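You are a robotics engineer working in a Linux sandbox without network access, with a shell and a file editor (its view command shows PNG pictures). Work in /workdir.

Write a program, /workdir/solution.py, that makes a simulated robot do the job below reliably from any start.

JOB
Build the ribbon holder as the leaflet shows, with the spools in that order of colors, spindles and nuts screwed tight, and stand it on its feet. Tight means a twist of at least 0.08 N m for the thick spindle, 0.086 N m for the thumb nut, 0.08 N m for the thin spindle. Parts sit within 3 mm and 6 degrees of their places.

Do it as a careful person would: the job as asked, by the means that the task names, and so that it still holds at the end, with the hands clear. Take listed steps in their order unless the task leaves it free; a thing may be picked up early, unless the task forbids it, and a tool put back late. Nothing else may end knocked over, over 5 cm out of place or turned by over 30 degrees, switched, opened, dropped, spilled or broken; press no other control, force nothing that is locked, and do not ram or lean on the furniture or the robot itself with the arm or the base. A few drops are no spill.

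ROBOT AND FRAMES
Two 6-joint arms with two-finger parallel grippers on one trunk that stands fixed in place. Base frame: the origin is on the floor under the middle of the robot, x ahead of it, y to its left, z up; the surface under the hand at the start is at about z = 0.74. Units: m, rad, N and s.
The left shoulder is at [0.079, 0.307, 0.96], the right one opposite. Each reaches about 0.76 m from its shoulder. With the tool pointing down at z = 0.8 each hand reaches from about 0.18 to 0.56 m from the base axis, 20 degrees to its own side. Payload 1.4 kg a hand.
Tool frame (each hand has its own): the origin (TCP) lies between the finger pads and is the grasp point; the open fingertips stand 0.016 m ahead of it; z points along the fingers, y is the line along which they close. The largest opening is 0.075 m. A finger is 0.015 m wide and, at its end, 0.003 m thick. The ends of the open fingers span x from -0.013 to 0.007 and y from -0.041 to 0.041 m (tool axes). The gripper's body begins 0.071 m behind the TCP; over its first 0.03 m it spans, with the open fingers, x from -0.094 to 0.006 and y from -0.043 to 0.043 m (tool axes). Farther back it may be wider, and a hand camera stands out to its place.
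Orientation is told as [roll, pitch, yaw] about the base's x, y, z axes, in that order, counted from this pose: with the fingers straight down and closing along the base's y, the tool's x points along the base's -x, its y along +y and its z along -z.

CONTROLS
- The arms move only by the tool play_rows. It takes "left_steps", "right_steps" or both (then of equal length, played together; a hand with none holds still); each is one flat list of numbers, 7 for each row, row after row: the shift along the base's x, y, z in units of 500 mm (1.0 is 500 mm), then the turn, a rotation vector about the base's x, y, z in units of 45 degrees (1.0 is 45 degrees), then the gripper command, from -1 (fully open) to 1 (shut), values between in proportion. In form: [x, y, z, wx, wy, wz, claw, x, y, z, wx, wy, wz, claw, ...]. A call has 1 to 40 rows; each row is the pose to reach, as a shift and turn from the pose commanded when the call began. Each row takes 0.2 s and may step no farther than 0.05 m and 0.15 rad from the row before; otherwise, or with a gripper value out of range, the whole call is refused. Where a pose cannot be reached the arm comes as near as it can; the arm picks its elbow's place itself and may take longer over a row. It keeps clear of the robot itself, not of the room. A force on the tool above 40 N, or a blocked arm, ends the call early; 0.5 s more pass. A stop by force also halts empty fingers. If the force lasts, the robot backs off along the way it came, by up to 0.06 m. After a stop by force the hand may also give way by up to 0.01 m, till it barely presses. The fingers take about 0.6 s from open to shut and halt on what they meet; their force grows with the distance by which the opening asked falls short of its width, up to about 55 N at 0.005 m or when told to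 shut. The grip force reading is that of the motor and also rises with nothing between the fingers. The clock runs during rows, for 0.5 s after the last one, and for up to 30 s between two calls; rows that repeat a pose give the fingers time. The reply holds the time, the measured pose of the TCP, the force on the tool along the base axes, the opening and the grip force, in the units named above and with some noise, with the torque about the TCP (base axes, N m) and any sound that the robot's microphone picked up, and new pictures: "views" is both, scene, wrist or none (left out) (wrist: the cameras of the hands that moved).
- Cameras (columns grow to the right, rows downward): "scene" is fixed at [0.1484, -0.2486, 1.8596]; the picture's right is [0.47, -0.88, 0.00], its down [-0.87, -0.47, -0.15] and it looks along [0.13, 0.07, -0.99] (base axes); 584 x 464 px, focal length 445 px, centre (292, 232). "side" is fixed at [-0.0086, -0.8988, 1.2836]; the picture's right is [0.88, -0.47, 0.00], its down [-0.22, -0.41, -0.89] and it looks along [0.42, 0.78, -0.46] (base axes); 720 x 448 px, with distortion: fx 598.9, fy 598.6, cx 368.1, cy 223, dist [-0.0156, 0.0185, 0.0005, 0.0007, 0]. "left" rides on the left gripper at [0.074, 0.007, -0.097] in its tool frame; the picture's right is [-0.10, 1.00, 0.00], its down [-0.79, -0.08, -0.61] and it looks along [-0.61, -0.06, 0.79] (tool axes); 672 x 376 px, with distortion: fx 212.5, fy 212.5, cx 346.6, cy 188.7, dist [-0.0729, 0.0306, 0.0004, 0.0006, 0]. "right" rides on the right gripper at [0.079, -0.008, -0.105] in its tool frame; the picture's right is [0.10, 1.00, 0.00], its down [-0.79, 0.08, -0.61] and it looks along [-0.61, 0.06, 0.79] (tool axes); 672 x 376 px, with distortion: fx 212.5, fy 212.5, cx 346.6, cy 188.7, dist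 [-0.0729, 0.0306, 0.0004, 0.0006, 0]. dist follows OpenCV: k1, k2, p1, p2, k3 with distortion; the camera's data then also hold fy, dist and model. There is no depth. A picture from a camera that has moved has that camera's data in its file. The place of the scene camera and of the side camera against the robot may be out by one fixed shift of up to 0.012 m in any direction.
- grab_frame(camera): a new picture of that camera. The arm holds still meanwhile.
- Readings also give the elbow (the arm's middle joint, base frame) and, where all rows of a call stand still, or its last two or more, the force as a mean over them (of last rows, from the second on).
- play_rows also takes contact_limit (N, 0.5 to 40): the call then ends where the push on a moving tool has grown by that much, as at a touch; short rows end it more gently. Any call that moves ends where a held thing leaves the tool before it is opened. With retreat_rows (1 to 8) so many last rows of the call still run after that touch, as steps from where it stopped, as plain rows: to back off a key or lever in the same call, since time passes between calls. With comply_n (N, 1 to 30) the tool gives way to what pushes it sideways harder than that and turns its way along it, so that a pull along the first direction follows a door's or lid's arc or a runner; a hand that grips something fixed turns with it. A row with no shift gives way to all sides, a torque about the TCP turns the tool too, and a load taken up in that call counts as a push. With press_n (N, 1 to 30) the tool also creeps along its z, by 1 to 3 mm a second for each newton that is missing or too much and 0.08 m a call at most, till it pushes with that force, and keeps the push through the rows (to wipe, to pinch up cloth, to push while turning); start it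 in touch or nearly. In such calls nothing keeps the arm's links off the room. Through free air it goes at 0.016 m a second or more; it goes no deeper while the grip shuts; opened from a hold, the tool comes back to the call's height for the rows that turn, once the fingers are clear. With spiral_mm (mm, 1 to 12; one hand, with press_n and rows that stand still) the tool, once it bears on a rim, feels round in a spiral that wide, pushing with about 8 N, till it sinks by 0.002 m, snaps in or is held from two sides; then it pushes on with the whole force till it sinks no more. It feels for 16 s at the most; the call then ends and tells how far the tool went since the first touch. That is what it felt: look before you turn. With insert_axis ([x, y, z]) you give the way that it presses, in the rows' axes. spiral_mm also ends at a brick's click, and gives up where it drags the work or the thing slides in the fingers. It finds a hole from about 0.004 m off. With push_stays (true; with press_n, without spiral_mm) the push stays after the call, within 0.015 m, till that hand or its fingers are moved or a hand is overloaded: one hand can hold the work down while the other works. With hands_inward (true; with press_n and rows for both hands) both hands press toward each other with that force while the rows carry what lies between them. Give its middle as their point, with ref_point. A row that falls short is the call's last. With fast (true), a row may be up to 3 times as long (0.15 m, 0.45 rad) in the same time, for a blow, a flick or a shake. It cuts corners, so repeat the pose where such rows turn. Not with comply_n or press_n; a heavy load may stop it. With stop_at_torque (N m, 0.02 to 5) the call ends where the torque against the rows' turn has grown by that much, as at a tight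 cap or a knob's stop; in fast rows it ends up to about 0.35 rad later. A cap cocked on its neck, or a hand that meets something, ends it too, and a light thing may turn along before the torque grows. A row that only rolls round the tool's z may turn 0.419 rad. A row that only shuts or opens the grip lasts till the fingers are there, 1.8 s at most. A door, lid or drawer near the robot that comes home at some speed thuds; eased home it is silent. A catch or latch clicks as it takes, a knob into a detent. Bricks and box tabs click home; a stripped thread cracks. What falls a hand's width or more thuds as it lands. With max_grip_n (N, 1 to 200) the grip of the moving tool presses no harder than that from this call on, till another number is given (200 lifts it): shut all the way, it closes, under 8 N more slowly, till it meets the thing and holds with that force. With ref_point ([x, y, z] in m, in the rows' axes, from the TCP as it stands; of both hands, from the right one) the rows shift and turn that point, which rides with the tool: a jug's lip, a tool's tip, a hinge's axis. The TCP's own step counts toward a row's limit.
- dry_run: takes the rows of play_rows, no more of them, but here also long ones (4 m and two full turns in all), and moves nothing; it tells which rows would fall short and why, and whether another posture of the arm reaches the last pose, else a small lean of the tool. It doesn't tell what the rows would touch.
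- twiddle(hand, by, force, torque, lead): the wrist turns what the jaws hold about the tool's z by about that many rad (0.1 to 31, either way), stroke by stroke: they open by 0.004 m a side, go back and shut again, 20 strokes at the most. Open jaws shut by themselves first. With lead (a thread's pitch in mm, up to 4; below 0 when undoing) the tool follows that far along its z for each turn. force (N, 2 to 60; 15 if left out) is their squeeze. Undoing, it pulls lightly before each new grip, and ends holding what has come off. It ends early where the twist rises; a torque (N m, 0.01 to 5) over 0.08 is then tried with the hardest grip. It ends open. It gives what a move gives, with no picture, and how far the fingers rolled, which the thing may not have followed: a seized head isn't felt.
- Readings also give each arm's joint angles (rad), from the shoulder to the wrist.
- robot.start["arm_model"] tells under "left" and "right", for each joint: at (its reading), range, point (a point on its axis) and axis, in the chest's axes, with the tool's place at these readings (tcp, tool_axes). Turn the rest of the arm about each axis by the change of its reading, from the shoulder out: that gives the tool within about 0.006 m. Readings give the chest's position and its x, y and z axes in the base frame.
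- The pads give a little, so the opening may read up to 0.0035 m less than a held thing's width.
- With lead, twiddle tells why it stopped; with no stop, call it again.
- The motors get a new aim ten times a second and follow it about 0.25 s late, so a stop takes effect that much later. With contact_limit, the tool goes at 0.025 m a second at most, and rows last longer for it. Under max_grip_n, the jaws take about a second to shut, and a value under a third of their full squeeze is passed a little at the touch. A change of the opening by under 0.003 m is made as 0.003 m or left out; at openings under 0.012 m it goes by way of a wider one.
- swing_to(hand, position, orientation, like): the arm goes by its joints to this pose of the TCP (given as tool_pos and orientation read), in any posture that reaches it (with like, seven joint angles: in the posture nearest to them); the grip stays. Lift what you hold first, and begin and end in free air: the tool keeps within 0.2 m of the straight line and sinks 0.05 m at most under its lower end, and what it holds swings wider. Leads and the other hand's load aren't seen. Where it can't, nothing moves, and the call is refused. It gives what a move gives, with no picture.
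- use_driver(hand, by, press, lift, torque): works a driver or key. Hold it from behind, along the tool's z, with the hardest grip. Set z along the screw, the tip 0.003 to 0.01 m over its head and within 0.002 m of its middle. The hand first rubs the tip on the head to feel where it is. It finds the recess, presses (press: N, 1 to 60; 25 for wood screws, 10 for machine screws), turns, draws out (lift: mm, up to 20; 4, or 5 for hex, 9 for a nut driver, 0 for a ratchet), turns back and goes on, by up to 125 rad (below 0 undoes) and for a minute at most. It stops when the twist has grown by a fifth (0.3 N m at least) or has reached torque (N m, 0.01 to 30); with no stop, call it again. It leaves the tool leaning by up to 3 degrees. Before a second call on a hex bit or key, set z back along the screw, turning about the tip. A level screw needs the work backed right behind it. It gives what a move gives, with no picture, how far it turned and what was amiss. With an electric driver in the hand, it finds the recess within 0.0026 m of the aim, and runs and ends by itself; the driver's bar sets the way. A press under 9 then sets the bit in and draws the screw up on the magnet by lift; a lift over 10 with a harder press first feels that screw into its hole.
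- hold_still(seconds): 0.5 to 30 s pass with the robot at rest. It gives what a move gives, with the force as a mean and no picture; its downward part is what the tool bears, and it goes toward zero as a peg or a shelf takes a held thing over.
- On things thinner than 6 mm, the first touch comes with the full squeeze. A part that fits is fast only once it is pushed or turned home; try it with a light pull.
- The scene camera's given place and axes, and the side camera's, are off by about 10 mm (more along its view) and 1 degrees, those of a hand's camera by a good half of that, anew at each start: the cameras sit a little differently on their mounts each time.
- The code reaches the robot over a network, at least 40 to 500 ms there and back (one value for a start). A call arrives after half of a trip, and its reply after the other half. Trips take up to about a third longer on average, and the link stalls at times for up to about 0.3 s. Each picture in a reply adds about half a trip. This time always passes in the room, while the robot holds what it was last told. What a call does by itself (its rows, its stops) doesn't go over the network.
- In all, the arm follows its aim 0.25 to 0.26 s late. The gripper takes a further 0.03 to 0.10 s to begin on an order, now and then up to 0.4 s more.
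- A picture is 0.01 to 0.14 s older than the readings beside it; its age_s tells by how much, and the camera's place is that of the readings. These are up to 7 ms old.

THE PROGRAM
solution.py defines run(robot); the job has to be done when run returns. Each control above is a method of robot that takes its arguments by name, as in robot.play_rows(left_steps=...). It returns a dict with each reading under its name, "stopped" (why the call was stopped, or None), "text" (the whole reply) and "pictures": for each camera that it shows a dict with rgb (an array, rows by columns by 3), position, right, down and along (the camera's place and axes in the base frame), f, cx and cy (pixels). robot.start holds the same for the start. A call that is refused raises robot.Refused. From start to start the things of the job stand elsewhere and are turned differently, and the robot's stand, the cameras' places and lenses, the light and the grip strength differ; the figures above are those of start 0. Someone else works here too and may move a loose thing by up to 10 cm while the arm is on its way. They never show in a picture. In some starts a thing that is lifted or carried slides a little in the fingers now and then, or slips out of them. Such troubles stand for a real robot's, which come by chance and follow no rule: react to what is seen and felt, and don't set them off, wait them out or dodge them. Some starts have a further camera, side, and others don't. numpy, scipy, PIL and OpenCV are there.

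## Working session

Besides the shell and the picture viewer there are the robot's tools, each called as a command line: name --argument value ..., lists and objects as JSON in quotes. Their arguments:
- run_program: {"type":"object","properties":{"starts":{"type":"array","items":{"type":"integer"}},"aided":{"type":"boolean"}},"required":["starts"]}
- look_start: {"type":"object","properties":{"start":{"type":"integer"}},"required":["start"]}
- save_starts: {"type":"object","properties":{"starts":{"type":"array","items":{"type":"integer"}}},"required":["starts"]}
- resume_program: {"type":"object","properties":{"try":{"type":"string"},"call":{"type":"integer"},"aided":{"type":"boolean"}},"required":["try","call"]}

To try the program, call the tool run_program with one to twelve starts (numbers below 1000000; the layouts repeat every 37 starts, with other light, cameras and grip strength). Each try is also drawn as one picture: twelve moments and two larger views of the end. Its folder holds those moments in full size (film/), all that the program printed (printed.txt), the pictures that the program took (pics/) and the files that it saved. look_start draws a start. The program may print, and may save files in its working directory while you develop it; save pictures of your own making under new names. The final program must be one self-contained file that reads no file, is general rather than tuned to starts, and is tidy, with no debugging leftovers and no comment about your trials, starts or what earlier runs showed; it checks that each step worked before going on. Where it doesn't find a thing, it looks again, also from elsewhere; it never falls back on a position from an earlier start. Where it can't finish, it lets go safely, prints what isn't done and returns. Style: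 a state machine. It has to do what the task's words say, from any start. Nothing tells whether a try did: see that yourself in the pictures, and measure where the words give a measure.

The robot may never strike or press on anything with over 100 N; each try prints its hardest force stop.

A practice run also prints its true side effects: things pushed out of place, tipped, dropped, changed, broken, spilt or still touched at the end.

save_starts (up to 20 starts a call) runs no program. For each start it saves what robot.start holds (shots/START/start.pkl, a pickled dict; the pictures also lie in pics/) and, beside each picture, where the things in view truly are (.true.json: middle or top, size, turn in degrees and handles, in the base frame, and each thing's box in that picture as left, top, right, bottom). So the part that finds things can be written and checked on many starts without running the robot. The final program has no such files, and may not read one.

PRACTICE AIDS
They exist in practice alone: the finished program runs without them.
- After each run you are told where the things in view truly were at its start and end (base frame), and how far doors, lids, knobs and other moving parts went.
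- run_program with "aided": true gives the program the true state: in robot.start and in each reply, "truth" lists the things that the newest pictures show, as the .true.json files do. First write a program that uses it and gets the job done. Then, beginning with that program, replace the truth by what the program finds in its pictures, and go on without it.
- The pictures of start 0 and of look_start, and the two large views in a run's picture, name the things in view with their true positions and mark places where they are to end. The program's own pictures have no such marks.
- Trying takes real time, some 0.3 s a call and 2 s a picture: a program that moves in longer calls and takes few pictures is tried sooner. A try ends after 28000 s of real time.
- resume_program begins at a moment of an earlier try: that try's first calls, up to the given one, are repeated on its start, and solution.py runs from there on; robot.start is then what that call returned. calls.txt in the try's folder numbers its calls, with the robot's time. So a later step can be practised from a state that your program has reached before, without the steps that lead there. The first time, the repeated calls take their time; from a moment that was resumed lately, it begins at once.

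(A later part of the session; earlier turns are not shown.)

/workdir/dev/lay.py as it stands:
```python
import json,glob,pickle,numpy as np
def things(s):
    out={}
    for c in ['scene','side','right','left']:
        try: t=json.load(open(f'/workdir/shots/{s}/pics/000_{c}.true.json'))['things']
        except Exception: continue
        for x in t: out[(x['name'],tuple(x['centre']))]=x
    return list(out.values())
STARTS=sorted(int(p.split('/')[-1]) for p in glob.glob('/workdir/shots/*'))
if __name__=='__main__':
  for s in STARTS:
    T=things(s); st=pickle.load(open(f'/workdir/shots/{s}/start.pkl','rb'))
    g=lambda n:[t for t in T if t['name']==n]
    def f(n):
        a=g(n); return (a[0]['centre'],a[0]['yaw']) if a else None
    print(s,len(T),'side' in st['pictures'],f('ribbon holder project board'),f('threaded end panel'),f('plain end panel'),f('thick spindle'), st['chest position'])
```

```bash
cd /workdir; cut -c1-300 runs/020_start0/notes.txt; cd dev; python3 - <<'E'
import lay,numpy as np
out=[]
for s in lay.STARTS:
    for t in lay.things(s):
        if 'nut' in t['name'] or 'spool' in t['name']:
            c=np.array(t['centre']);r=min(np.hypot(c[0]-0.06,c[1]-y) for y in(-0.3,0.3))
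            if r>0.56 or (t['tilt']>8 and 'nut' in t['name']): out.append((round(r,3),s,t['name'][:6],t['centre'],t['tilt']))
for o in sorted(out)[::-1][:14]: print(o)
print([o for o in out if o[4]>8 and 'thumb' in o[2]],len(out))
E
```

```text
RESUMED surveyed 72 time 227.3 227.3
posture [ 29.   29.7  92.   56.3   1.7 -97.4]
[2.3 2.6 1.9] [2.2 2.1 2.2] [0.8 0.4 0.3] [0.7 0.9 0.3] [0.7 0.6 0.1] [ 0.9  1.1 -2.  -2.6  0.7  4.1]
[2.7 1.8 4.1] [-1.6  0.  -3.3] [2.2 0.8 1.7] [1.3 0.4 1.3] [0.9 0.7 1.1] [ 0.7 -0.2 -4.   0.4  0.6  1.9]
[3.  1.5 3.7] [-1.7 -0.9 -1.7] [ 0.2 -0.4 -0.6] [ 0.1 -0.2 -0.6] [ 0.2 -0.3 -0.5] [-0.9  3.4 -3.5  3.2 -0.4  0.5]
[2.1 1.7 5.6] [ 0.4 -0.5 -0.7] [0.6 1.  2. ] [ 0.5 -0.1  1.5] [0.1 0.9 1.7] [ 1.6 -2.3 -3.6  3.  -1.   3.9]
[ 3.6  0.6 -1.4] [4.  1.2 4.5] [-2.   0.2 -1.4] [ 0.2 -0.4 -0.1] [0.5 1.2 0.5] [ 1.7  2.6 -6.5  3.8 -0.7 -1.9]
[0.8 3.  2.4] [2.4 0.6 2.5] [-2.7  0.3 -2.3] [ 0.6 -0.2  0.8] [ 0.7 -0.1  0.3] [-0.7  0.8 -2.3 -0.3  0.6  1.5]
posture [28.7 59.6 41.9 76.3  1.7 51.6]
[-3.5 -1.7 -4.1] [-3.9 -2.  -4.8] [2.6 1.8 5.9] [-1.1 -0.6 -3.2] [1.6 0.6 2.3] [  0.1   1.6 -13.3   3.9   1.5  -0.5]
[-3.6 -1.5 -7.2] [-1.7 -2.2 -2.3] [-0.2  0.1  0.2] [1.7 1.5 7.4] [-1.3 -1.5 -1.3] [-0.7 -1.5  8.5  0.4  2.2  1.2]
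[ 0.8 -0.3  5.6] [-1.9 -1.5 -1.9] [ 3.7 -0.7 -0.9] [ 0.9 -0.3 -2.4] [-1.9 -1.6 -2.5] [-0.7 -0.3 11.6  0.7  2.   4.4]
[-2.2 -2.8 -4.1] [-1. -2. -1.] [ 1.2 -0.4  1.9] [0.7 1.3 3.9] [ 0.9 -1.1 -2.4] [-2.   9.3 -8.1  3.6  2.8  0.8]
[ 2.3  1.5 -0.8] [2.2 1.  4. ] [-2.2 -0.3 -2.9] [ 0.  -0.4  1. ] [ 1.2 -0.5  2.1] [-1.7 -3.1 -3.3  0.7  0.9 -1.2]
[-1.5 -0.5  1.2] [ 1.5 -1.2  2.3] [1.6 1.4 0.3] [ 0.6 -1.4 -3.9] [ 0.5  0.6 -0.9] [ 1.7  4.4 -5.3 -0.7  2.7 -2.7]
(np.float64(0.667), 8, 'narrow', [0.701, 0.114, 0.759], 0)
(np.float64(0.664), 29, 'broad ', [0.657, 0.01, 0.765], 0)
(np.float64(0.657), 10, 'broad ', [0.649, -0.009, 0.765], 0)
(np.float64(0.656), 35, 'broad ', [0.69, 0.116, 0.765], 0)
(np.float64(0.644), 25, 'narrow', [0.643, 0.027, 0.759], 0)
(np.float64(0.644), 14, 'narrow', [0.662, 0.07, 0.759], 0)
(np.float64(0.641), 35, 'broad ', [0.631, 0.009, 0.765], 0)
(np.float64(0.632), 1, 'thumb ', [0.672, -0.141, 0.757], 0)
(np.float64(0.63), 25, 'narrow', [0.681, 0.191, 0.759], 0)
(np.float64(0.629), 28, 'narrow', [0.614, -0.003, 0.759], 0)
(np.float64(0.626), 23, 'narrow', [0.686, 0.314, 0.759], 0)
(np.float64(0.626), 19, 'narrow', [0.685, 0.262, 0.759], 0)
(np.float64(0.62), 19, 'broad ', [0.638, 0.076, 0.765], 0)
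(np.float64(0.62), 8, 'broad ', [0.63, 0.057, 0.765], 0)
[(np.float64(0.239), 3, 'thumb ', [0.291, -0.237, 0.751], 42), (np.float64(0.224), 4, 'thumb ', [0.235, -0.16, 0.751], 41), (np.float64(0.417), 8, 'thumb ', [0.469, -0.379, 0.752], 43), (np.float64(0.395), 19, 'thumb ', [0.406, -0.49, 0.75], 14), (np.float64(0.179), 24, 'thumb ', [0.197, -0.185, 0.754], 90)] 53
```

```bash
cd /workdir; ls; ls src dev; wc -l src/*; cat notes.txt | tail -50
```

```text
__pycache__
dev
pics
runs
shots
solution.py
src
start0
dev:
a.py
an1.py
an2.py
an3.py
an4.py
an5.py
an6.py
ba.py
base0.py
base1.py
cam.py
e1.py
e2.py
e3.py
e4.py
e5.py
harness.py
kin0.py
lay.py
mk.sh
montage.py
off.py
resume.txt
ring0.py
x1.py
x2.py
x3.py
x4.py
x5.py
x6.py

src:
p1_geometry.py
p2_arm.py
p3_shapes.py
p4_vision.py
p5_calibration.py
p6_scene.py
p7_survey.py
p9_job.py
  201 src/p1_geometry.py
  169 src/p2_arm.py
  197 src/p3_shapes.py
  305 src/p4_vision.py
   97 src/p5_calibration.py
  123 src/p6_scene.py
  119 src/p7_survey.py
   58 src/p9_job.py
 1269 totalcat: notes.txt: No such file or directory
```

```bash
cd /workdir; cat src/p0* src/p1_geometry.py src/p2_arm.py
```

```text
"""Builds the ribbon holder of the leaflet with two arms and their hand cameras.

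The arms' readings are some degrees off, so the program first calibrates each
arm from its own pictures of the spools. Every part is then located again
just before it is handled, measured in the fingers, and checked once it is in
place. The steps of the job are the states of the machine in class Job.
"""

import functools
import heapq
import itertools
import math

import cv2
import numpy as np
from scipy.spatial import ConvexHull
from scipy.spatial.distance import cdist
from scipy.spatial.transform import Rotation

# ---------------------------------------------------------------------------
# Geometry
# ---------------------------------------------------------------------------

UP = np.array([0.0, 0.0, 1.0])
TOOL_DOWN = np.diag([-1.0, 1.0, -1.0])


class Trouble(Exception):
    """A step did not come out as it should."""


def unit(vector):
    vector = np.asarray(vector, float)
    return vector / (np.linalg.norm(vector, axis=-1, keepdims=True) + 1e-12)


def span(vector):
    """Length of a vector's horizontal part."""
    return math.hypot(vector[0], vector[1])


def wrap(angle):
    return (angle + math.pi) % (2 * math.pi) - math.pi


def heading(angle):
    return np.array([math.cos(angle), math.sin(angle), 0.0])


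def bearing(vector):
    return math.atan2(vector[1], vector[0])


def angle_between(first, second):
    return math.acos(float(np.clip(unit(first) @ unit(second), -1, 1)))


def turn(vector):
    """Rotation matrix of a rotation vector."""
    return cv2.Rodrigues(np.asarray(vector, float))[0]


def turn_vector(matrix):
    return Rotation.from_matrix(matrix).as_rotvec()


def turn_between(first, second):
    """The least rotation that takes one direction to another."""
    return turn(unit(np.cross(first, second)) * angle_between(first, second))


def about(axis, angles):
    """Rotation matrices about a coordinate axis, for an array of angles."""
    angles = np.asarray(angles, float)
    i, j = (axis + 1) % 3, (axis + 2) % 3
    out = np.zeros(angles.shape + (3, 3))
    out[..., axis, axis] = 1
    out[..., i, i] = out[..., j, j] = np.cos(angles)
    out[..., j, i] = np.sin(angles)
    out[..., i, j] = -out[..., j, i]
    return out


class Pose:
    """A rigid frame: its origin p and its axes, the columns of R."""

    def __init__(self, p=(0, 0, 0), R=None):
        self.p = np.array(p, float)
        self.R = np.eye(3) if R is None else np.array(R, float)

    def __call__(self, points):
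        return np.asarray(points, float) @ self.R.T + self.p

    def __matmul__(self, other):
        return Pose(self(other.p), self.R @ other.R)

    def inverse(self):
        return Pose(-self.R.T @ self.p, self.R.T)

    def shifted(self, shift):
        return Pose(self.p + shift, self.R)

    def turned(self, rotation, centre=None):
        centre = self.p if centre is None else centre
        return Pose(centre + rotation @ (self.p - centre), rotation @ self.R)

    def toward(self, other, part):
        rotation = turn(part * turn_vector(other.R @ self.R.T))
        return Pose(self.p + part * (other.p - self.p), rotation @ self.R)

    @property
    def axis(self):
        return self.R[:, 2]

    @property
    def yaw(self):
        return bearing(self.R[:, 0])


# ---------------------------------------------------------------------------
# Kinematics. Joints: base, shoulder, elbow, wrist pitch, wrist yaw, roll.
# ---------------------------------------------------------------------------

ROOT = {"left": np.array([0.06, 0.3, 0.96]), "right": np.array([0.06, -0.3, 0.96])}
SHOULDER_OUT, UPPER_ARM, WRIST_LINK = 0.02, 0.264, 0.074
FOREARM, FOREARM_BEND = math.hypot(0.245, 0.06), math.atan2(0.06, 0.245)
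HUB_TO_TCP = np.array([0.044, 0.0, 0.1663])
LOWEST_JOINTS = np.array([-2.2, -1.0, 0.55, -1.48, -1.48, -2.0])
HIGHEST_JOINTS = np.array([2.2, 2.0, 2.7, 1.48, 1.48, 2.0])


def chain(hand, joints):
    """Shoulder, elbow, wrist, hub and TCP, and the tool's axes, for joint vectors."""
    base, shoulder, elbow, wrist, yaw, roll = np.moveaxis(np.asarray(joints, float), -1, 0)
    plane = about(2, base)
    pitch = shoulder + elbow + wrist
    points = [ROOT[hand] + SHOULDER_OUT * plane[..., 0]]
    for length, slope in ((UPPER_ARM, shoulder),
                          (FOREARM, shoulder + elbow - FOREARM_BEND), (WRIST_LINK, pitch)):
        points.append(points[-1] + length * (plane @ about(1, slope))[..., 2])
    axes = plane @ about(1, pitch - math.pi) @ about(0, -yaw) @ TOOL_DOWN @ about(2, roll)
    points.append(points[-1] + axes @ HUB_TO_TCP)
    return points, axes


def forward(hand, joints):
    points, axes = chain(hand, joints)
    return Pose(points[-1], axes)


def inverse(hand, pose):
    """Joint vector for a tool pose; beyond reach the elbow comes out straight."""
    x, y, z = pose.p - pose.R @ HUB_TO_TCP - ROOT[hand]
    base = math.atan2(y, x)
    axes = about(2, -base) @ pose.R
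    yaw = -math.asin(min(1.0, max(-1.0, axes[1, 2])))
    pitch = math.atan2(-axes[0, 2], -axes[2, 2]) + math.pi
    rest = (about(1, pitch - math.pi) @ about(0, -yaw) @ TOOL_DOWN).T @ axes
    out = math.hypot(x, y) - SHOULDER_OUT - WRIST_LINK * math.sin(pitch)
    up = z - WRIST_LINK * math.cos(pitch)
    cosine = (out * out + up * up - UPPER_ARM ** 2 - FOREARM ** 2) / (2 * UPPER_ARM * FOREARM)
    bend = math.acos(min(1.0, max(-1.0, cosine)))
    shoulder = math.atan2(out, up) - math.atan2(
        FOREARM * math.sin(bend), UPPER_ARM + FOREARM * math.cos(bend))
    elbow = bend + FOREARM_BEND
    return np.array([base, shoulder, elbow, pitch - shoulder - elbow, yaw,
                     math.atan2(rest[1, 0], rest[0, 0])])


def joint_room(joints):
    """How far the joint nearest to an end of its working range is from it."""
    return float(np.min(np.minimum(joints - LOWEST_JOINTS, HIGHEST_JOINTS - joints)))


def gravity_load(joints):
    """Rough torque of the arm's own weight on each joint."""
    points, axes = chain("right", joints)
    plane = about(2, joints[..., 0])
    yaw_axis = (plane @ about(1, joints[..., 1:4].sum(-1)))[..., 0]
    masses = [(mass, (near + far) / 2)
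              for mass, near, far in zip((1.2, 1.0, 0.65), points, points[1:])]
    masses.append((0.9, points[3] + 0.035 * axes[..., 2]))
    load = np.zeros(joints.shape)
    for joint, axis in enumerate((plane[..., 1],) * 3 + (yaw_axis,), 1):
        for mass, centre in masses[joint - 1:]:
            lever = centre - points[joint - 1]
            load[..., joint] += 9.81 * mass * (
                lever[..., 0] * axis[..., 1] - lever[..., 1] * axis[..., 0])
    return load


def joint_errors(errors, joints):
    """True minus read joint angles: an offset, sag under load, and play."""
    offset, sag, play = errors
    load = gravity_load(joints + offset)
    return offset + sag * load + play * np.tanh(load / 0.1)


def read_pose(reply, hand):
    axes = Rotation.from_euler("xyz", reply[hand + "_orientation"]).as_matrix() @ TOOL_DOWN
    return Pose(reply[hand + "_tool_pos"], axes)

# ---------------------------------------------------------------------------
# Arms
# ---------------------------------------------------------------------------

WIDEST = 0.075
FRICTION = np.array([0.007, 0.028, -0.018, 0.016, 0.012, 0.012])
RESTING = np.array([0.0, 0.0, 1.5, 1.3, 0.0, 0.0])


class Link:
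    """The robot, with its newest readings."""

    def __init__(self, robot):
        self.robot = robot
        self.reply = robot.start

    def call(self, name, **arguments):
        try:
            reply = getattr(self.robot, name)(**arguments)
        except self.robot.Refused as refusal:
            raise Trouble(f"{name} was refused: {refusal}") from refusal
        if "left_tool_pos" in reply:
            self.reply = reply
        return reply


class Arm:
    """One arm: its calibration, and moves to true poses.

    Rows count from the pose last commanded, which the readings don't give;
    `aim` is the running estimate of it. Friction holds the joints short of
    the aim, so exact moves end in a fading shake that frees them.
    """

    def __init__(self, link, hand):
        self.link, self.hand = link, hand
        self.aim = read_pose(link.reply, hand)
        self.aim_known = False
        self.claw = -1.0
        self.errors = np.zeros((3, 6))
        picture = link.reply["pictures"][hand]
        axes = np.column_stack([picture["right"], picture["down"], picture["along"]])
        camera = Pose(picture["position"], Rotation.from_matrix(axes).as_matrix())
        self.given_mount = self.mount = self.aim.inverse() @ camera
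        self.load = self.held = None

    def reading(self, name):
        return np.array(self.link.reply[f"{self.hand}_{name}"])

    @property
    def opening(self):
        return float(self.reading("gripper_width"))

    @property
    def joints(self):
        return inverse(self.hand, read_pose(self.link.reply, self.hand))

    @property
    def aimed_joints(self):
        return inverse(self.hand, self.aim)

    @property
    def pose(self):
        return self.true_pose(self.joints)

    def true_pose(self, joints):
        return forward(self.hand, joints + joint_errors(self.errors, joints))

    def solve(self, pose):
        """The joint readings at which the tool truly has this pose."""
        true = inverse(self.hand, pose)
        joints = true - self.errors[0]
        for _ in range(2):
            joints = true - joint_errors(self.errors, joints)
        return joints

    def play(self, rows, **options):
        """Plays joint vectors as one call; returns why it stopped, if it did."""
        steps = []
        for joints in rows:
            pose = forward(self.hand, joints)
            steps += [*(pose.p - self.aim.p) / 0.5,
                      *turn_vector(pose.R @ self.aim.R.T) / (math.pi / 4), self.claw]
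        reply = self.link.call(
            "play_rows", **{self.hand + "_steps": [float(x) for x in steps]}, **options)
        self.aim = pose
        if reply["stopped"] or "out of reach" in reply["text"]:
            self.lose_aim()
        return reply["stopped"]

    def lose_aim(self):
        self.aim, self.aim_known = read_pose(self.link.reply, self.hand), False

    def playable(self, rows, step=0.048):
        """Whether each row is near enough to the one before it."""
        points, axes = chain(self.hand, rows)
        moved = np.linalg.norm(np.diff(points[-1], axis=0), axis=1)
        traces = np.einsum("nij,nij->n", axes[1:], axes[:-1])
        return moved.max() < step and traces.min() > 1 + 2 * math.cos(0.145)

    def rows_to(self, start, goal, step=0.04):
        """Joint vectors from start to goal, spaced within the limits of a row."""
        for count in itertools.count(1):
            rows = np.linspace(start, goal, count + 1)
            if self.playable(rows, step):
                return list(rows[1:])

    def follow(self, stations, step=0.04):
        """Goes through free air by way of these joint vectors."""
        rows = []
        for start, goal in zip([self.aimed_joints, *stations], stations):
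            rows += self.rows_to(start, goal, step)
        for first in range(0, len(rows), 22):
            stopped = self.play(rows[first:first + 22])
            if stopped:
                raise Trouble(f"the {self.hand} arm was stopped: {stopped}")

    def shake(self, path, fading=10, free=True, **options):
        """Follows joint vectors with a shake that fades out at the last of them.

        Where the hand ends `free` of contact, its readings correct the aim.
        """
        middles = np.array([self.aimed_joints, *path, *[path[-1]] * (fading + 1)])
        sizes = np.array([0, 1.3, *[2.5] * (len(path) - 1), *np.linspace(2.5, 0.8, fading), 0])
        signs = (-1.0) ** np.arange(len(sizes))
        for most in np.arange(2.5, 0, -0.1):
            rows = middles + np.outer(np.minimum(sizes, most) * signs, FRICTION)
            if self.playable(rows):
                break
        rows = rows[1:]
        for first in range(0, len(rows), 40):
            stopped = self.play(rows[first:first + 40], **options)
            if stopped:
                raise Trouble(f"the {self.hand} arm was stopped: {stopped}")
        if free:
            self.aim = self.aim.toward(
                read_pose(self.link.reply, self.hand), 0.6 if self.aim_known else 1.0)
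            self.aim_known = True

    def line(self, goal, step):
        """Joint vectors along the straight way from the pose aimed at to another."""
        start = self.true_pose(self.aimed_joints)
        length = max(np.linalg.norm(goal.p - start.p),
                     0.15 * np.linalg.norm(turn_vector(goal.R @ start.R.T)))
        count = max(1, math.ceil(length / step))
        return [self.solve(start.toward(goal, part / count)) for part in range(1, count + 1)]

    def slide(self, goal, step=0.005, **options):
        """Goes straight to a pose, shaking on the way so as to keep to the line."""
        self.shake(self.line(goal, step), **options)

    def settle(self, goal, within=0.001, tries=4, **options):
        """Comes to rest at a pose close by, in free air."""
        for _ in range(tries):
            self.slide(goal, 0.008, **options)
            if np.linalg.norm(self.pose.p - goal.p) < within:
                return

    def look(self):
        """The picture of the last call, if it took one, or else a new one."""
        pictures = self.link.reply.get("pictures") or {}
        if self.hand not in pictures:
            pictures = self.link.call("grab_frame", camera=self.hand)["pictures"]
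        return View(self, pictures[self.hand])

    def set_opening(self, opening, **options):
        self.claw = float(np.clip(1 - 2 * opening / WIDEST, -1, 1))
        self.play([self.aimed_joints], **options)cat: 'src/p0*': No such file or directory
```

```bash
cd /workdir; cat src/p3_shapes.py src/p4_vision.py
```

```text
# ---------------------------------------------------------------------------
# Shapes of the parts and of the hand
# ---------------------------------------------------------------------------


def circle(radius, height, centre=(0, 0), count=32, brighter=0):
    """Edge samples round a level circle: point, tangent, and whether it is signed.

    `brighter` is 1 where the outside is whiter, -1 the inside, 0 if unknown.
    """
    angles = np.arange(count) * 2 * math.pi / count
    out = np.column_stack([np.cos(angles), np.sin(angles), np.zeros(count)])
    return np.column_stack([radius * out + (*centre, height),
                            np.cross(UP, out) * (brighter or 1), np.full(count, abs(brighter))])


def segment(start, end, spacing=0.004):
    start, end = np.asarray(start, float), np.asarray(end, float)
    count = max(1, round(np.linalg.norm(end - start) / spacing))
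    points = start + (np.arange(count)[:, None] + 0.5) / count * (end - start)
    return np.column_stack([points, np.tile(unit(end - start), (count, 1)), np.zeros(count)])


class Solid:
    """The convex hull of some points, for tests of distance and of sight."""

    def __init__(self, corners):
        self.corners = np.array(corners, float)
        self.hull = ConvexHull(self.corners)
        planes = np.unique(self.hull.equations.round(6), axis=0)
        self.normals, self.offsets = planes[:, :3], planes[:, 3]
        self.middle = self.corners.mean(0)
        self.reach = np.linalg.norm(self.corners - self.middle, axis=1).max()

    @functools.lru_cache(maxsize=64)
    def skin(self, spacing):
        """Points spread over the surface, the corners among them."""
        shares = np.linspace(0, 1, 2 + int(4 * self.reach / spacing))
        mixes = np.array([(a, b, 1 - a - b) for a in shares for b in shares if a + b < 1.001])
        points = (mixes @ self.corners[self.hull.simplices]).reshape(-1, 3)
        kept = np.unique((points / spacing).round(), axis=0, return_index=True)[1]
        return np.vstack([self.corners, points[kept]])

    def distance(self, points):
        return (points @ self.normals.T + self.offsets).max(-1)

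    def hides(self, eye, points, grown):
        """Which lines of sight from the eye pass through the solid."""
        at_eye = self.normals @ eye + self.offsets - grown
        at_point = points @ self.normals.T + self.offsets - grown
        crossing = at_eye / (at_eye - at_point + 1e-12)
        enters = np.where(at_eye > 0, np.where(at_point > 0, 2, crossing), 0).max(-1)
        leaves = np.where((at_eye <= 0) & (at_point > 0), crossing, 1).min(-1)
        return enters < leaves

    def edges(self, eye):
        return np.zeros((0, 7))


def box(low, high):
    return Solid(list(itertools.product(*zip(low, high))))


class Cylinder(Solid):
    """Stands along z; `rims` are the heights at which an end's edge shows."""

    def __init__(self, radius, low, high, centre=(0, 0), rims=()):
        super().__init__(np.vstack([circle(radius, z, centre, 20)[:, :3] for z in (low, high)]))
        self.radius, self.low, self.high = radius, low, high
        self.centre, self.rims = np.array(centre, float), rims

    def edges(self, eye):
        away = eye[:2] - self.centre
        half = math.acos(min(1.0, self.radius / (span(away) + 1e-9)))
        lines = [circle(self.radius, z, self.centre, 24) for z in self.rims]
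        for side in (-1, 1) if half else ():
            x, y = self.centre + self.radius * heading(bearing(away) + side * half)[:2]
            lines.append(segment((x, y, self.low + 0.002), (x, y, self.high - 0.002)))
        return np.vstack(lines + [super().edges(eye)])


class Plate(Solid):
    """A flat piece with a convex outline, which runs counterclockwise."""

    def __init__(self, outline, low, high):
        super().__init__([(x, y, z) for x, y in outline for z in (low, high)])
        self.outline, self.low, self.high = np.array(outline), low, high

    def edges(self, eye):
        """The outline as the eye sees it."""
        lines = []
        near, far = (self.high, self.low) if eye[2] > self.low else (self.low, self.high)
        for start, end in zip(self.outline, np.roll(self.outline, -1, axis=0)):
            along, to_eye = end - start, eye[:2] - start
            side_shows = along[0] * to_eye[1] < along[1] * to_eye[0]
            for z in (near, far) if side_shows else (near,):
                lines.append(segment((*start, z), (*end, z), 0.005))
        return np.vstack(lines)


class Thing:
    """Something in the room: solids and face markings in its own frame."""

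    def __init__(self, name, solids, marks=(), pose=None):
        self.name, self.solids, self.pose = name, list(solids), pose
        self.marks = np.vstack([np.zeros((0, 7)), *marks])
        self.plain_solids = []

    @property
    def all_solids(self):
        return self.solids + self.plain_solids

    def edges(self, eye):
        """Edge samples that the thing itself doesn't hide from an eye in its frame."""
        edges = np.vstack([self.marks] + [solid.edges(eye) for solid in self.solids])
        for solid in self.solids:
            edges = edges[~solid.hides(eye, edges[:, :3], -0.0005)]
        for solid in self.plain_solids:
            edges = edges[~solid.hides(eye, edges[:, :3], 0.0015)]
        return edges


TABLE, BOARD = 0.74, 0.749
PANEL, BODY, STUD = 0.012, 0.104, 0.024
HOLE = {"thick": (0.008, -0.04), "thin": (0.008, 0.04), "rail": (-0.03, 0.0)}
ROD_RADIUS = {"thick": 0.011, "thin": 0.007, "rail": 0.007}
ROD_FOOT = {"thick": (0.005, 0.01), "thin": (0.003, 0.01), "rail": (0.004, 0.0105)}
NUT_RADIUS, NUT_HEIGHT = 0.014, 0.016
# Radii of the bore, the inner and outer edge of the coloured ring and the rim; height.
BROAD, NARROW = (0.012, 0.0164, 0.0248, 0.028, 0.033), (0.008, 0.0124, 0.0218, 0.025, 0.02)
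# Each ribbon's colour as a share of the spool's white, and its spool's size.
SPOOLS = {
    "pink": ((1.01, 0.73, 0.89), NARROW), "orange": ((0.94, 0.56, 0.29), NARROW),
    "teal": ((0.28, 0.66, 0.71), NARROW), "blue": ((0.29, 0.43, 0.76), NARROW),
    "purple": ((0.49, 0.36, 0.68), NARROW), "red": ((0.75, 0.29, 0.29), BROAD),
    "yellow": ((1.0, 0.9, 0.37), BROAD), "green": ((0.34, 0.58, 0.39), BROAD),
}


def make_spool(name, size, pose=None):
    """The frame's origin is the middle of the upper face."""
    _, inner, outer, rim, height = size
    spool = Thing(name, [Solid(Cylinder(rim, -height, 0).corners)],
                  [circle(inner, 0, brighter=-1), circle(outer, 0, brighter=1)], pose)
    spool.size, spool.radius, spool.height = size, rim, height
    return spool


def make_nut(pose=None):
    """The frame's origin is the middle of the upper face."""
    head = Cylinder(NUT_RADIUS - 0.0002, -0.008, 0, rims=(0,))
    nut = Thing("nut", [head, Solid(Cylinder(0.008, -NUT_HEIGHT, -0.008).corners)],
                [circle(0.003, 0, count=12, brighter=1)], pose)
    nut.radius, nut.height = NUT_RADIUS, NUT_HEIGHT
    return nut


def panel_outline():
    """The straight edge, the foot, is at x = -0.045."""
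    half = [(-0.045, -0.088)] + [
        (0.02 + 0.025 * math.sin(a), -0.0535 - 0.025 * math.cos(a))
        for a in np.linspace(0.15, math.pi / 2, 6)]
    return half + [(x, -y) for x, y in reversed(half)]


def make_panel(name, pose=None):
    """The frame's origin is the middle of the face with the holes in view."""
    radii = {"thick": 0.0035, "thin": 0.0035, "rail": 0.0042}
    if name == "threaded panel":
        radii.update(thick=0.008, thin=0.006)
    marks = [circle(radius, 0, HOLE[hole], 12) for hole, radius in radii.items()]
    return Thing(name, [Plate(panel_outline(), -PANEL, 0)], marks, pose)


def rod_solids(name, centre=(0, 0)):
    """A spindle or the rail, standing on the lower end of its body."""
    body = Cylinder(ROD_RADIUS[name], 0, BODY, centre, rims=(0, BODY))
    if name == "rail":
        return [body, Cylinder(0.004, BODY, BODY + 0.0105, centre)]
    return [body, Cylinder(0.003, BODY, BODY + STUD, centre)]


def make_rod(name, pose=None):
    radius, length = ROD_FOOT[name]
    rod = Thing(name, rod_solids(name), pose=pose)
    rod.plain_solids.append(Cylinder(radius, -length, -0.002))
    rod.radius = ROD_RADIUS[name]
    return rod


# A finger's corners, with y counted outward from its inner face.
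FINGER = np.array([(0.007, 0, 0.016), (0.007, 0.003, 0.016), (-0.013, 0, 0.016),
                   (-0.013, 0.003, 0.016), (0.006, 0, -0.071), (0.006, 0.018, -0.06),
                   (-0.09, 0, -0.06), (-0.09, 0.018, -0.06), (-0.09, 0, -0.071)])
FINGERS = {side: Solid(FINGER * (1, side, 1)) for side in (-1, 1)}
PALM = box((-0.094, -0.045, -0.101), (0.006, 0.045, -0.069))

# ---------------------------------------------------------------------------
# Vision
# ---------------------------------------------------------------------------


# A thing lies level, or leans on one of the board's edges.
LEANS = ((0, 0, 0), (0, 0.33, 0), (0, -0.33, 0), (0.33, 0, 0), (-0.33, 0, 0))


def sample(image, pixels):
    """Interpolates an image at an array of pixel positions."""
    flat = pixels.reshape(-1, 2).astype(np.float32)
    padded = np.pad(flat, ((0, -len(flat) % 256 or 256), (0, 0))).reshape(-1, 256, 2)
    values = cv2.remap(image, padded, None, cv2.INTER_LINEAR, borderMode=cv2.BORDER_REPLICATE)
    return values.reshape(-1, *image.shape[2:])[:len(flat)].reshape(
        pixels.shape[:-1] + image.shape[2:])


class View:
    """A picture of a hand's camera, with the state of the arm that took it."""

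    def __init__(self, arm, picture):
        self.arm, self.joints, self.opening = arm, arm.joints, arm.opening
        self.rgb = np.ascontiguousarray(picture["rgb"], np.uint8)
        self.focal = np.array([picture["f"], picture.get("fy", picture["f"])])
        self.centre = np.array([picture["cx"], picture["cy"]])
        self.distortion = picture.get("dist", np.zeros(5))
        self.marks = {}
        self.place()

    def place(self):
        """Puts the camera where the arm's calibration now has it."""
        self.tool = self.arm.true_pose(self.joints)
        self.camera = self.tool @ self.arm.mount

    def project(self, points):
        local = (points - self.camera.p) @ self.camera.R
        depth = np.maximum(local[..., 2], 0.2 * np.abs(local[..., :2]).max(-1) + 1e-6)
        x, y = local[..., 0] / depth, local[..., 1] / depth
        k1, k2, p1, p2, k3 = self.distortion
        r2 = x * x + y * y
        gain = 1 + r2 * (k1 + r2 * (k2 + r2 * k3))
        return self.centre + self.focal * np.stack([
            x * gain + 2 * p1 * x * y + p2 * (r2 + 2 * x * x),
            y * gain + 2 * p2 * x * y + p1 * (r2 + 2 * y * y)], -1)

    def rays(self, pixels):
        """Directions of pixels in the camera's frame."""
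        matrix = np.diag([*self.focal, 1.0])
        matrix[:2, 2] = self.centre
        flat = cv2.undistortPoints(np.array(pixels, float).reshape(-1, 1, 2), matrix,
                                   np.array(self.distortion))[:, 0]
        return unit(np.column_stack([flat, np.ones(len(flat))]))

    def hand_solids(self):
        return [(self.tool, PALM)] + [
            (self.tool.shifted(side * self.opening / 2 * self.tool.R[:, 1]), finger)
            for side, finger in FINGERS.items()]

    def shows(self, points, others=()):
        """Which points are in the picture and not behind the hand or other things."""
        pixels = self.project(points)
        seen = ((pixels > 4) & (pixels < np.array(self.rgb.shape[1::-1]) - 5)).all(-1)
        screens = [(pose, solid, 0.002) for pose, solid in self.hand_solids()]
        screens += [(thing.pose, solid, 0.001) for thing in others for solid in thing.all_solids]
        for pose, solid, grown in screens:
            local = pose.inverse()
            seen &= ~solid.hides(local(self.camera.p), local(points), grown)
        return seen

    def outline(self, thing, pose, others=()):
        """Visible edge samples of a thing: points, normals in the picture, signedness."""
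        edges = thing.edges(pose.inverse()(self.camera.p))
        edges = edges[self.shows(pose(edges[:, :3]), others)]
        points = pose(edges[:, :3])
        along = unit(self.project(points + 1e-4 * edges[:, 3:6] @ pose.R.T) - self.project(points))
        return points, along[:, ::-1] * (-1, 1), edges[:, 6] > 0

    @functools.lru_cache(maxsize=4)
    def smooth(self):
        return cv2.GaussianBlur(self.rgb.astype(np.float32), (0, 0), 0.6)

    @functools.lru_cache(maxsize=4)
    def grain(self):
        """Per pixel, the doubled direction of the edge there; short where it is faint."""
        image = np.sqrt(cv2.GaussianBlur(self.rgb.astype(np.float32), (0, 0), 1.1) + 4)
        dx, dy = (cv2.Sobel(image, -1, *order, scale=1 / 8) for order in ((1, 0), (0, 1)))
        xx, yy, xy = (dx * dx).sum(2), (dy * dy).sum(2), (dx * dy).sum(2)
        return np.dstack([xx - yy, 2 * xy]) / (xx + yy + 0.25 ** 2)[..., None]

    def warmth(self, others=()):
        """Per pixel, how much more red than blue there is; NaN where the table is hidden."""
        image = np.log(self.smooth() + 8)
        warmth = image[..., 0] - image[..., 2]
        hidden = np.pad(np.zeros(np.array(warmth.shape) - 2, np.uint8), 1, constant_values=1)
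        screens = [(thing.pose, solid) for thing in others for solid in thing.all_solids]
        for pose, solid in self.hand_solids() + screens:
            corners = pose(solid.corners)
            if ((corners - self.camera.p) @ self.camera.axis).max() > 0:
                hull = cv2.convexHull(self.project(corners).round().astype(np.int32))
                cv2.fillConvexPoly(hidden, hull, 1)
        hidden = cv2.dilate(hidden, np.ones((7, 7), np.uint8)) > 0
        return np.where(hidden, np.nan, warmth - np.percentile(warmth[~hidden], 35))

    def edge_offsets(self, pixels, normals, signed, reach):
        """How far along its normal the edge nearest each pixel lies, and how strong it is."""
        steps = np.arange(-round(2 * reach) - 2, round(2 * reach) + 3) / 2
        line = pixels[:, None] + steps[:, None] * normals[:, None]
        along = (normals[:, ::-1] * (-1, 1))[:, None]
        profile = sum(sample(self.smooth(), line + k * along) for k in (-1, 0, 1)) / 3
        whiteness = profile.min(2)
        slope = np.where(signed[:, None], 1.7 * (whiteness[:, 2:] - whiteness[:, :-2]),
                         np.linalg.norm(profile[:, 2:] - profile[:, :-2], axis=2))
        before, middle, after = slope[:, :-2], slope[:, 1:-1], slope[:, 2:]
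        peaks = np.where((middle >= before) & (middle > after), middle.clip(0), 0)
        best = (np.sqrt(peaks) * np.exp(-0.5 * (steps[2:-2] / reach) ** 2)).argmax(1)
        at = np.arange(len(best)), best
        bend = np.maximum(2 * middle[at] - before[at] - after[at], 1e-6)
        return steps[2:-2][best] + np.clip(0.25 * (after[at] - before[at]) / bend, -0.5, 0.5), peaks[at]

    def flatten(self, height, radius, cell):
        """The level plane at a height as seen from above: its points and their colours."""
        ticks = np.arange(-radius, radius, cell)
        x, y = np.meshgrid(ticks + self.camera.p[0], ticks + self.camera.p[1])
        points = np.dstack([x, y, np.full_like(x, height)])
        return points, sample(self.smooth(), self.project(points))


def nudged(pose, step, axes):
    """A pose after a small shift and turn, both given in some axes."""
    return Pose(pose.p + axes @ step[:3], turn(axes @ step[3:]) @ pose.R)


def fit(thing, views, start, spread, others=(), axes=np.eye(3), reaches=(3, 2, 1.5, 1.5)):
    """Lays a thing's edges on those of the pictures.

    `spread` is how far its pose may be from `start`: three shifts and three
    turns in `axes`. Returns the pose, the share of its visible edges that
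    were met, and their number.
    """
    step, spread = np.zeros(6), np.array(spread, float) + 1e-7
    for reach in reaches:
        pose = nudged(start, step, axes)
        slopes, offsets, weights = [np.zeros((0, 6))], [], []
        for view in views:
            points, normals, signed = view.outline(thing, pose, others)
            if not len(points):
                continue
            pixels = view.project(points)
            offset, strength = view.edge_offsets(pixels, normals, signed, reach)
            moves = [np.broadcast_to(axis, points.shape) for axis in axes.T]
            moves += [np.cross(axis, points - pose.p) for axis in axes.T]
            moved = view.project(points + 1e-5 * np.array(moves))
            slopes.append(((moved - pixels) * normals).sum(2).T / 1e-5)
            offsets += list(offset)
            weights += list(strength ** 2 / (strength ** 2 + 6.0 ** 2))
        if len(offsets) < 12:
            return start, 0.0, len(offsets)
        slopes, offsets, weights = np.vstack(slopes), np.array(offsets), np.array(weights)
        change = np.zeros(6)
        for scale in (1.5, 0.8, 0.4, 0.25, 0.25):
            trust = weights / (1 + ((offsets - slopes @ change) / (scale * reach)) ** 2)
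            change = np.linalg.solve(
                slopes.T @ (slopes * trust[:, None]) + np.diag(spread ** -2),
                slopes.T @ (trust * offsets) - step / spread ** 2)
        step = step + change
    met = (np.abs(offsets - slopes @ change) < 0.8) & (weights > 0.4)
    return nudged(start, step, axes), float(met.mean()), len(met)


def search(thing, views, starts, shifts, others=()):
    """The pose, among shifts of some poses, at which a thing's edges match best."""
    best = (-1.0, starts[0])
    for start in starts:
        total, count = np.zeros(len(shifts)), 0
        for view in views:
            points, normals, _ = view.outline(thing, start, others)
            every = max(1, len(points) // 60)
            points, (nx, ny) = points[::every], normals[::every].T
            doubled = np.column_stack([nx * nx - ny * ny, 2 * nx * ny])
            for first in range(0, len(shifts), 2000) if len(points) else ():
                pixels = view.project(shifts[first:first + 2000, None] + points)
                total[first:first + 2000] += (sample(view.grain(), pixels) * doubled).sum((1, 2))
            count += len(points)
        score = total.max() / (count + 10)
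        if score > best[0]:
            best = score, start.shifted(shifts[total.argmax()])
    return best[1], float(best[0])


def grid(cell, *reaches, axes=np.eye(3)):
    """Shifts that fill a box, which reaches so far along each of the axes."""
    ticks = [cell * np.arange(-round(reach / cell), round(reach / cell) + 1)
             for reach in (*reaches, 0, 0)[:3]]
    return np.stack(np.meshgrid(*ticks), -1).reshape(-1, 3) @ axes.T


def ring_colour(view, spool, pose):
    """Name of the ribbon colour on a spool's face, if it is one."""
    bore, inner, outer, _, _ = spool.size
    rings = [pose(circle(radius, 0)[:, :3]) for radius in ((inner + outer) / 2, (bore + inner) / 2)]
    seen = view.shows(rings[0]) & view.shows(rings[1])
    if seen.sum() < 8:
        return None
    colour, white = (np.median(sample(view.smooth(), view.project(ring[seen])), 0) for ring in rings)
    distance = np.linalg.norm(pose.p - view.camera.p)
    misses = {}
    for name, (share, _) in SPOOLS.items():
        # From afar, blur mixes the ribbon's colour and the dark bore into the white.
        for mixed in np.linspace(0, min(0.85, 1.8 * distance), 7):
            ratio = np.log(np.array(share) / (1 - mixed + mixed * np.array(share)))
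            miss = np.log((colour + 1) / (white + 1)) - ratio
            misses[name, mixed] = np.linalg.norm(miss - 0.6 * miss.mean()) / np.linalg.norm(ratio)
    name, mixed = min(misses, key=misses.get)
    return name if misses[name, mixed] < 0.33 else None


def fit_spool(view, spool, start, others=()):
    """A spool's pose from the rings on its face in one picture, with the share met."""
    scale = view.focal[0] / np.linalg.norm(start.p - view.camera.p)
    reaches = [max(1.2, scale * reach) for reach in (0.003, 0.002, 0.0015, 0.001)]
    pose, met, count = fit(spool, [view], start, (0.03,) * 3 + (0.3, 0.3, 0), others,
                           start.R, reaches)
    return pose, met * min(1.0, count / 36)


def spot_spools(view):
    """The spools that a picture shows lying about: colour -> pose of the upper face."""
    cell = 0.0015
    points, colours = view.flatten(BOARD + 0.025, 0.42, cell)
    whiteness = np.log(colours.min(2) + 15)
    radii = cell * np.hypot(*np.meshgrid(np.arange(-22, 23), np.arange(-22, 23)))
    match = 0
    for size, scale in itertools.product((NARROW, BROAD), (0.88, 1.0, 1.13)):
        bore, inner, outer, rim = scale * np.array(size[:4])
        white = ((radii > bore) & (radii < inner)) | ((radii > outer) & (radii < rim))
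        face = cv2.GaussianBlur(white.astype(np.float32), (0, 0), 0.9)
        mask = ((radii > bore + 0.8 * cell) & (radii < rim - cell / 2)).astype(np.float32)
        face = (face - face[mask > 0].mean()) * mask
        mean, square = (cv2.filter2D(x, -1, mask / mask.sum()) for x in (whiteness, whiteness ** 2))
        spread = np.sqrt(np.maximum(square - mean ** 2, 0) + 0.04 ** 2)
        match = np.maximum(match, cv2.filter2D(whiteness, -1, face) / spread
                           / np.linalg.norm(face) / math.sqrt(mask.sum()))
    peaks = (match > 0.3) & (match == cv2.dilate(match, np.ones((21, 21), np.uint8)))
    places = points[peaks][np.argsort(-match[peaks])]
    found = {}
    for place in places[view.shows(places)][:30]:
        best, level = (0.7, None, None), {}
        for tilt, size in itertools.product(LEANS, (NARROW, BROAD)):
            if any(tilt) and (best[1] or level[size] < 0.25):
                continue
            spool = make_spool("spool", size)
            sight = place - view.camera.p
            start = Pose(view.camera.p + sight * (BOARD + size[4] - view.camera.p[2]) / sight[2],
                         turn(tilt))
            pose, met = fit_spool(view, spool, start)
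            level.setdefault(size, met)
            name = ring_colour(view, spool, pose) if met > best[0] else None
            if name and SPOOLS[name][1] is size and abs(pose.p[2] - start.p[2]) < 0.05:
                best = met, name, pose
        if best[1] and best[1] not in found:
            found[best[1]] = best[2]
    return found


MAP_CELL = 0.003
MAP = np.stack(np.meshgrid(np.arange(0.12, 0.85, MAP_CELL), np.arange(-0.78, 0.7, MAP_CELL),
                           indexing="ij"), -1)


def warmth_map(views, heights, others=()):
    """The warmth of colour that the pictures agree on over the table, at some heights."""
    layers = []
    for view in views:
        warmth = view.warmth(others)
        for height in heights:
            points = np.dstack([MAP, np.full(MAP.shape[:2], height)])
            near = np.linalg.norm(points - view.camera.p, axis=2) < 0.6
            layers.append(np.where(near, sample(warmth, view.project(points)), np.nan))
    layers = np.sort(layers, axis=0)
    counts = np.isfinite(layers).sum(0)
    return np.nan_to_num(np.take_along_axis(layers, (0.4 * counts).astype(int)[None], 0)[0])


def footprints(warmth, solids, height, yaws, rim=0.012):
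    """Where a map is warm within a cut through some solids and not around it.

    Yields level poses with their contrast, the best first.
    """
    middle = np.mean([solid.middle for solid in solids], 0) * (1, 1, 0)
    reach = max(span(solid.middle - middle) + solid.reach for solid in solids) + rim
    offsets = grid(MAP_CELL, reach, reach)
    side = round(math.sqrt(len(offsets)))
    contrasts = []
    for yaw in yaws:
        points = offsets @ about(2, yaw) + middle + height * UP
        gaps = np.min([solid.distance(points) for solid in solids], 0).reshape(side, side).T
        inside, around = gaps < 0, (gaps > MAP_CELL) & (gaps < MAP_CELL + rim)
        contrasts.append(cv2.filter2D(warmth, -1, inside / inside.sum() - around / around.sum()))
    best, turns = np.max(contrasts, 0), np.argmax(contrasts, 0)
    peaks = best == cv2.dilate(best, np.ones((15, 15), np.uint8))
    for at in sorted(zip(*np.nonzero(peaks & (best > 0.05))), key=lambda at: -best[at]):
        axes = about(2, yaws[turns[at]])
        yield Pose(np.append(MAP[at], 0) - axes @ middle, axes), float(best[at])
```

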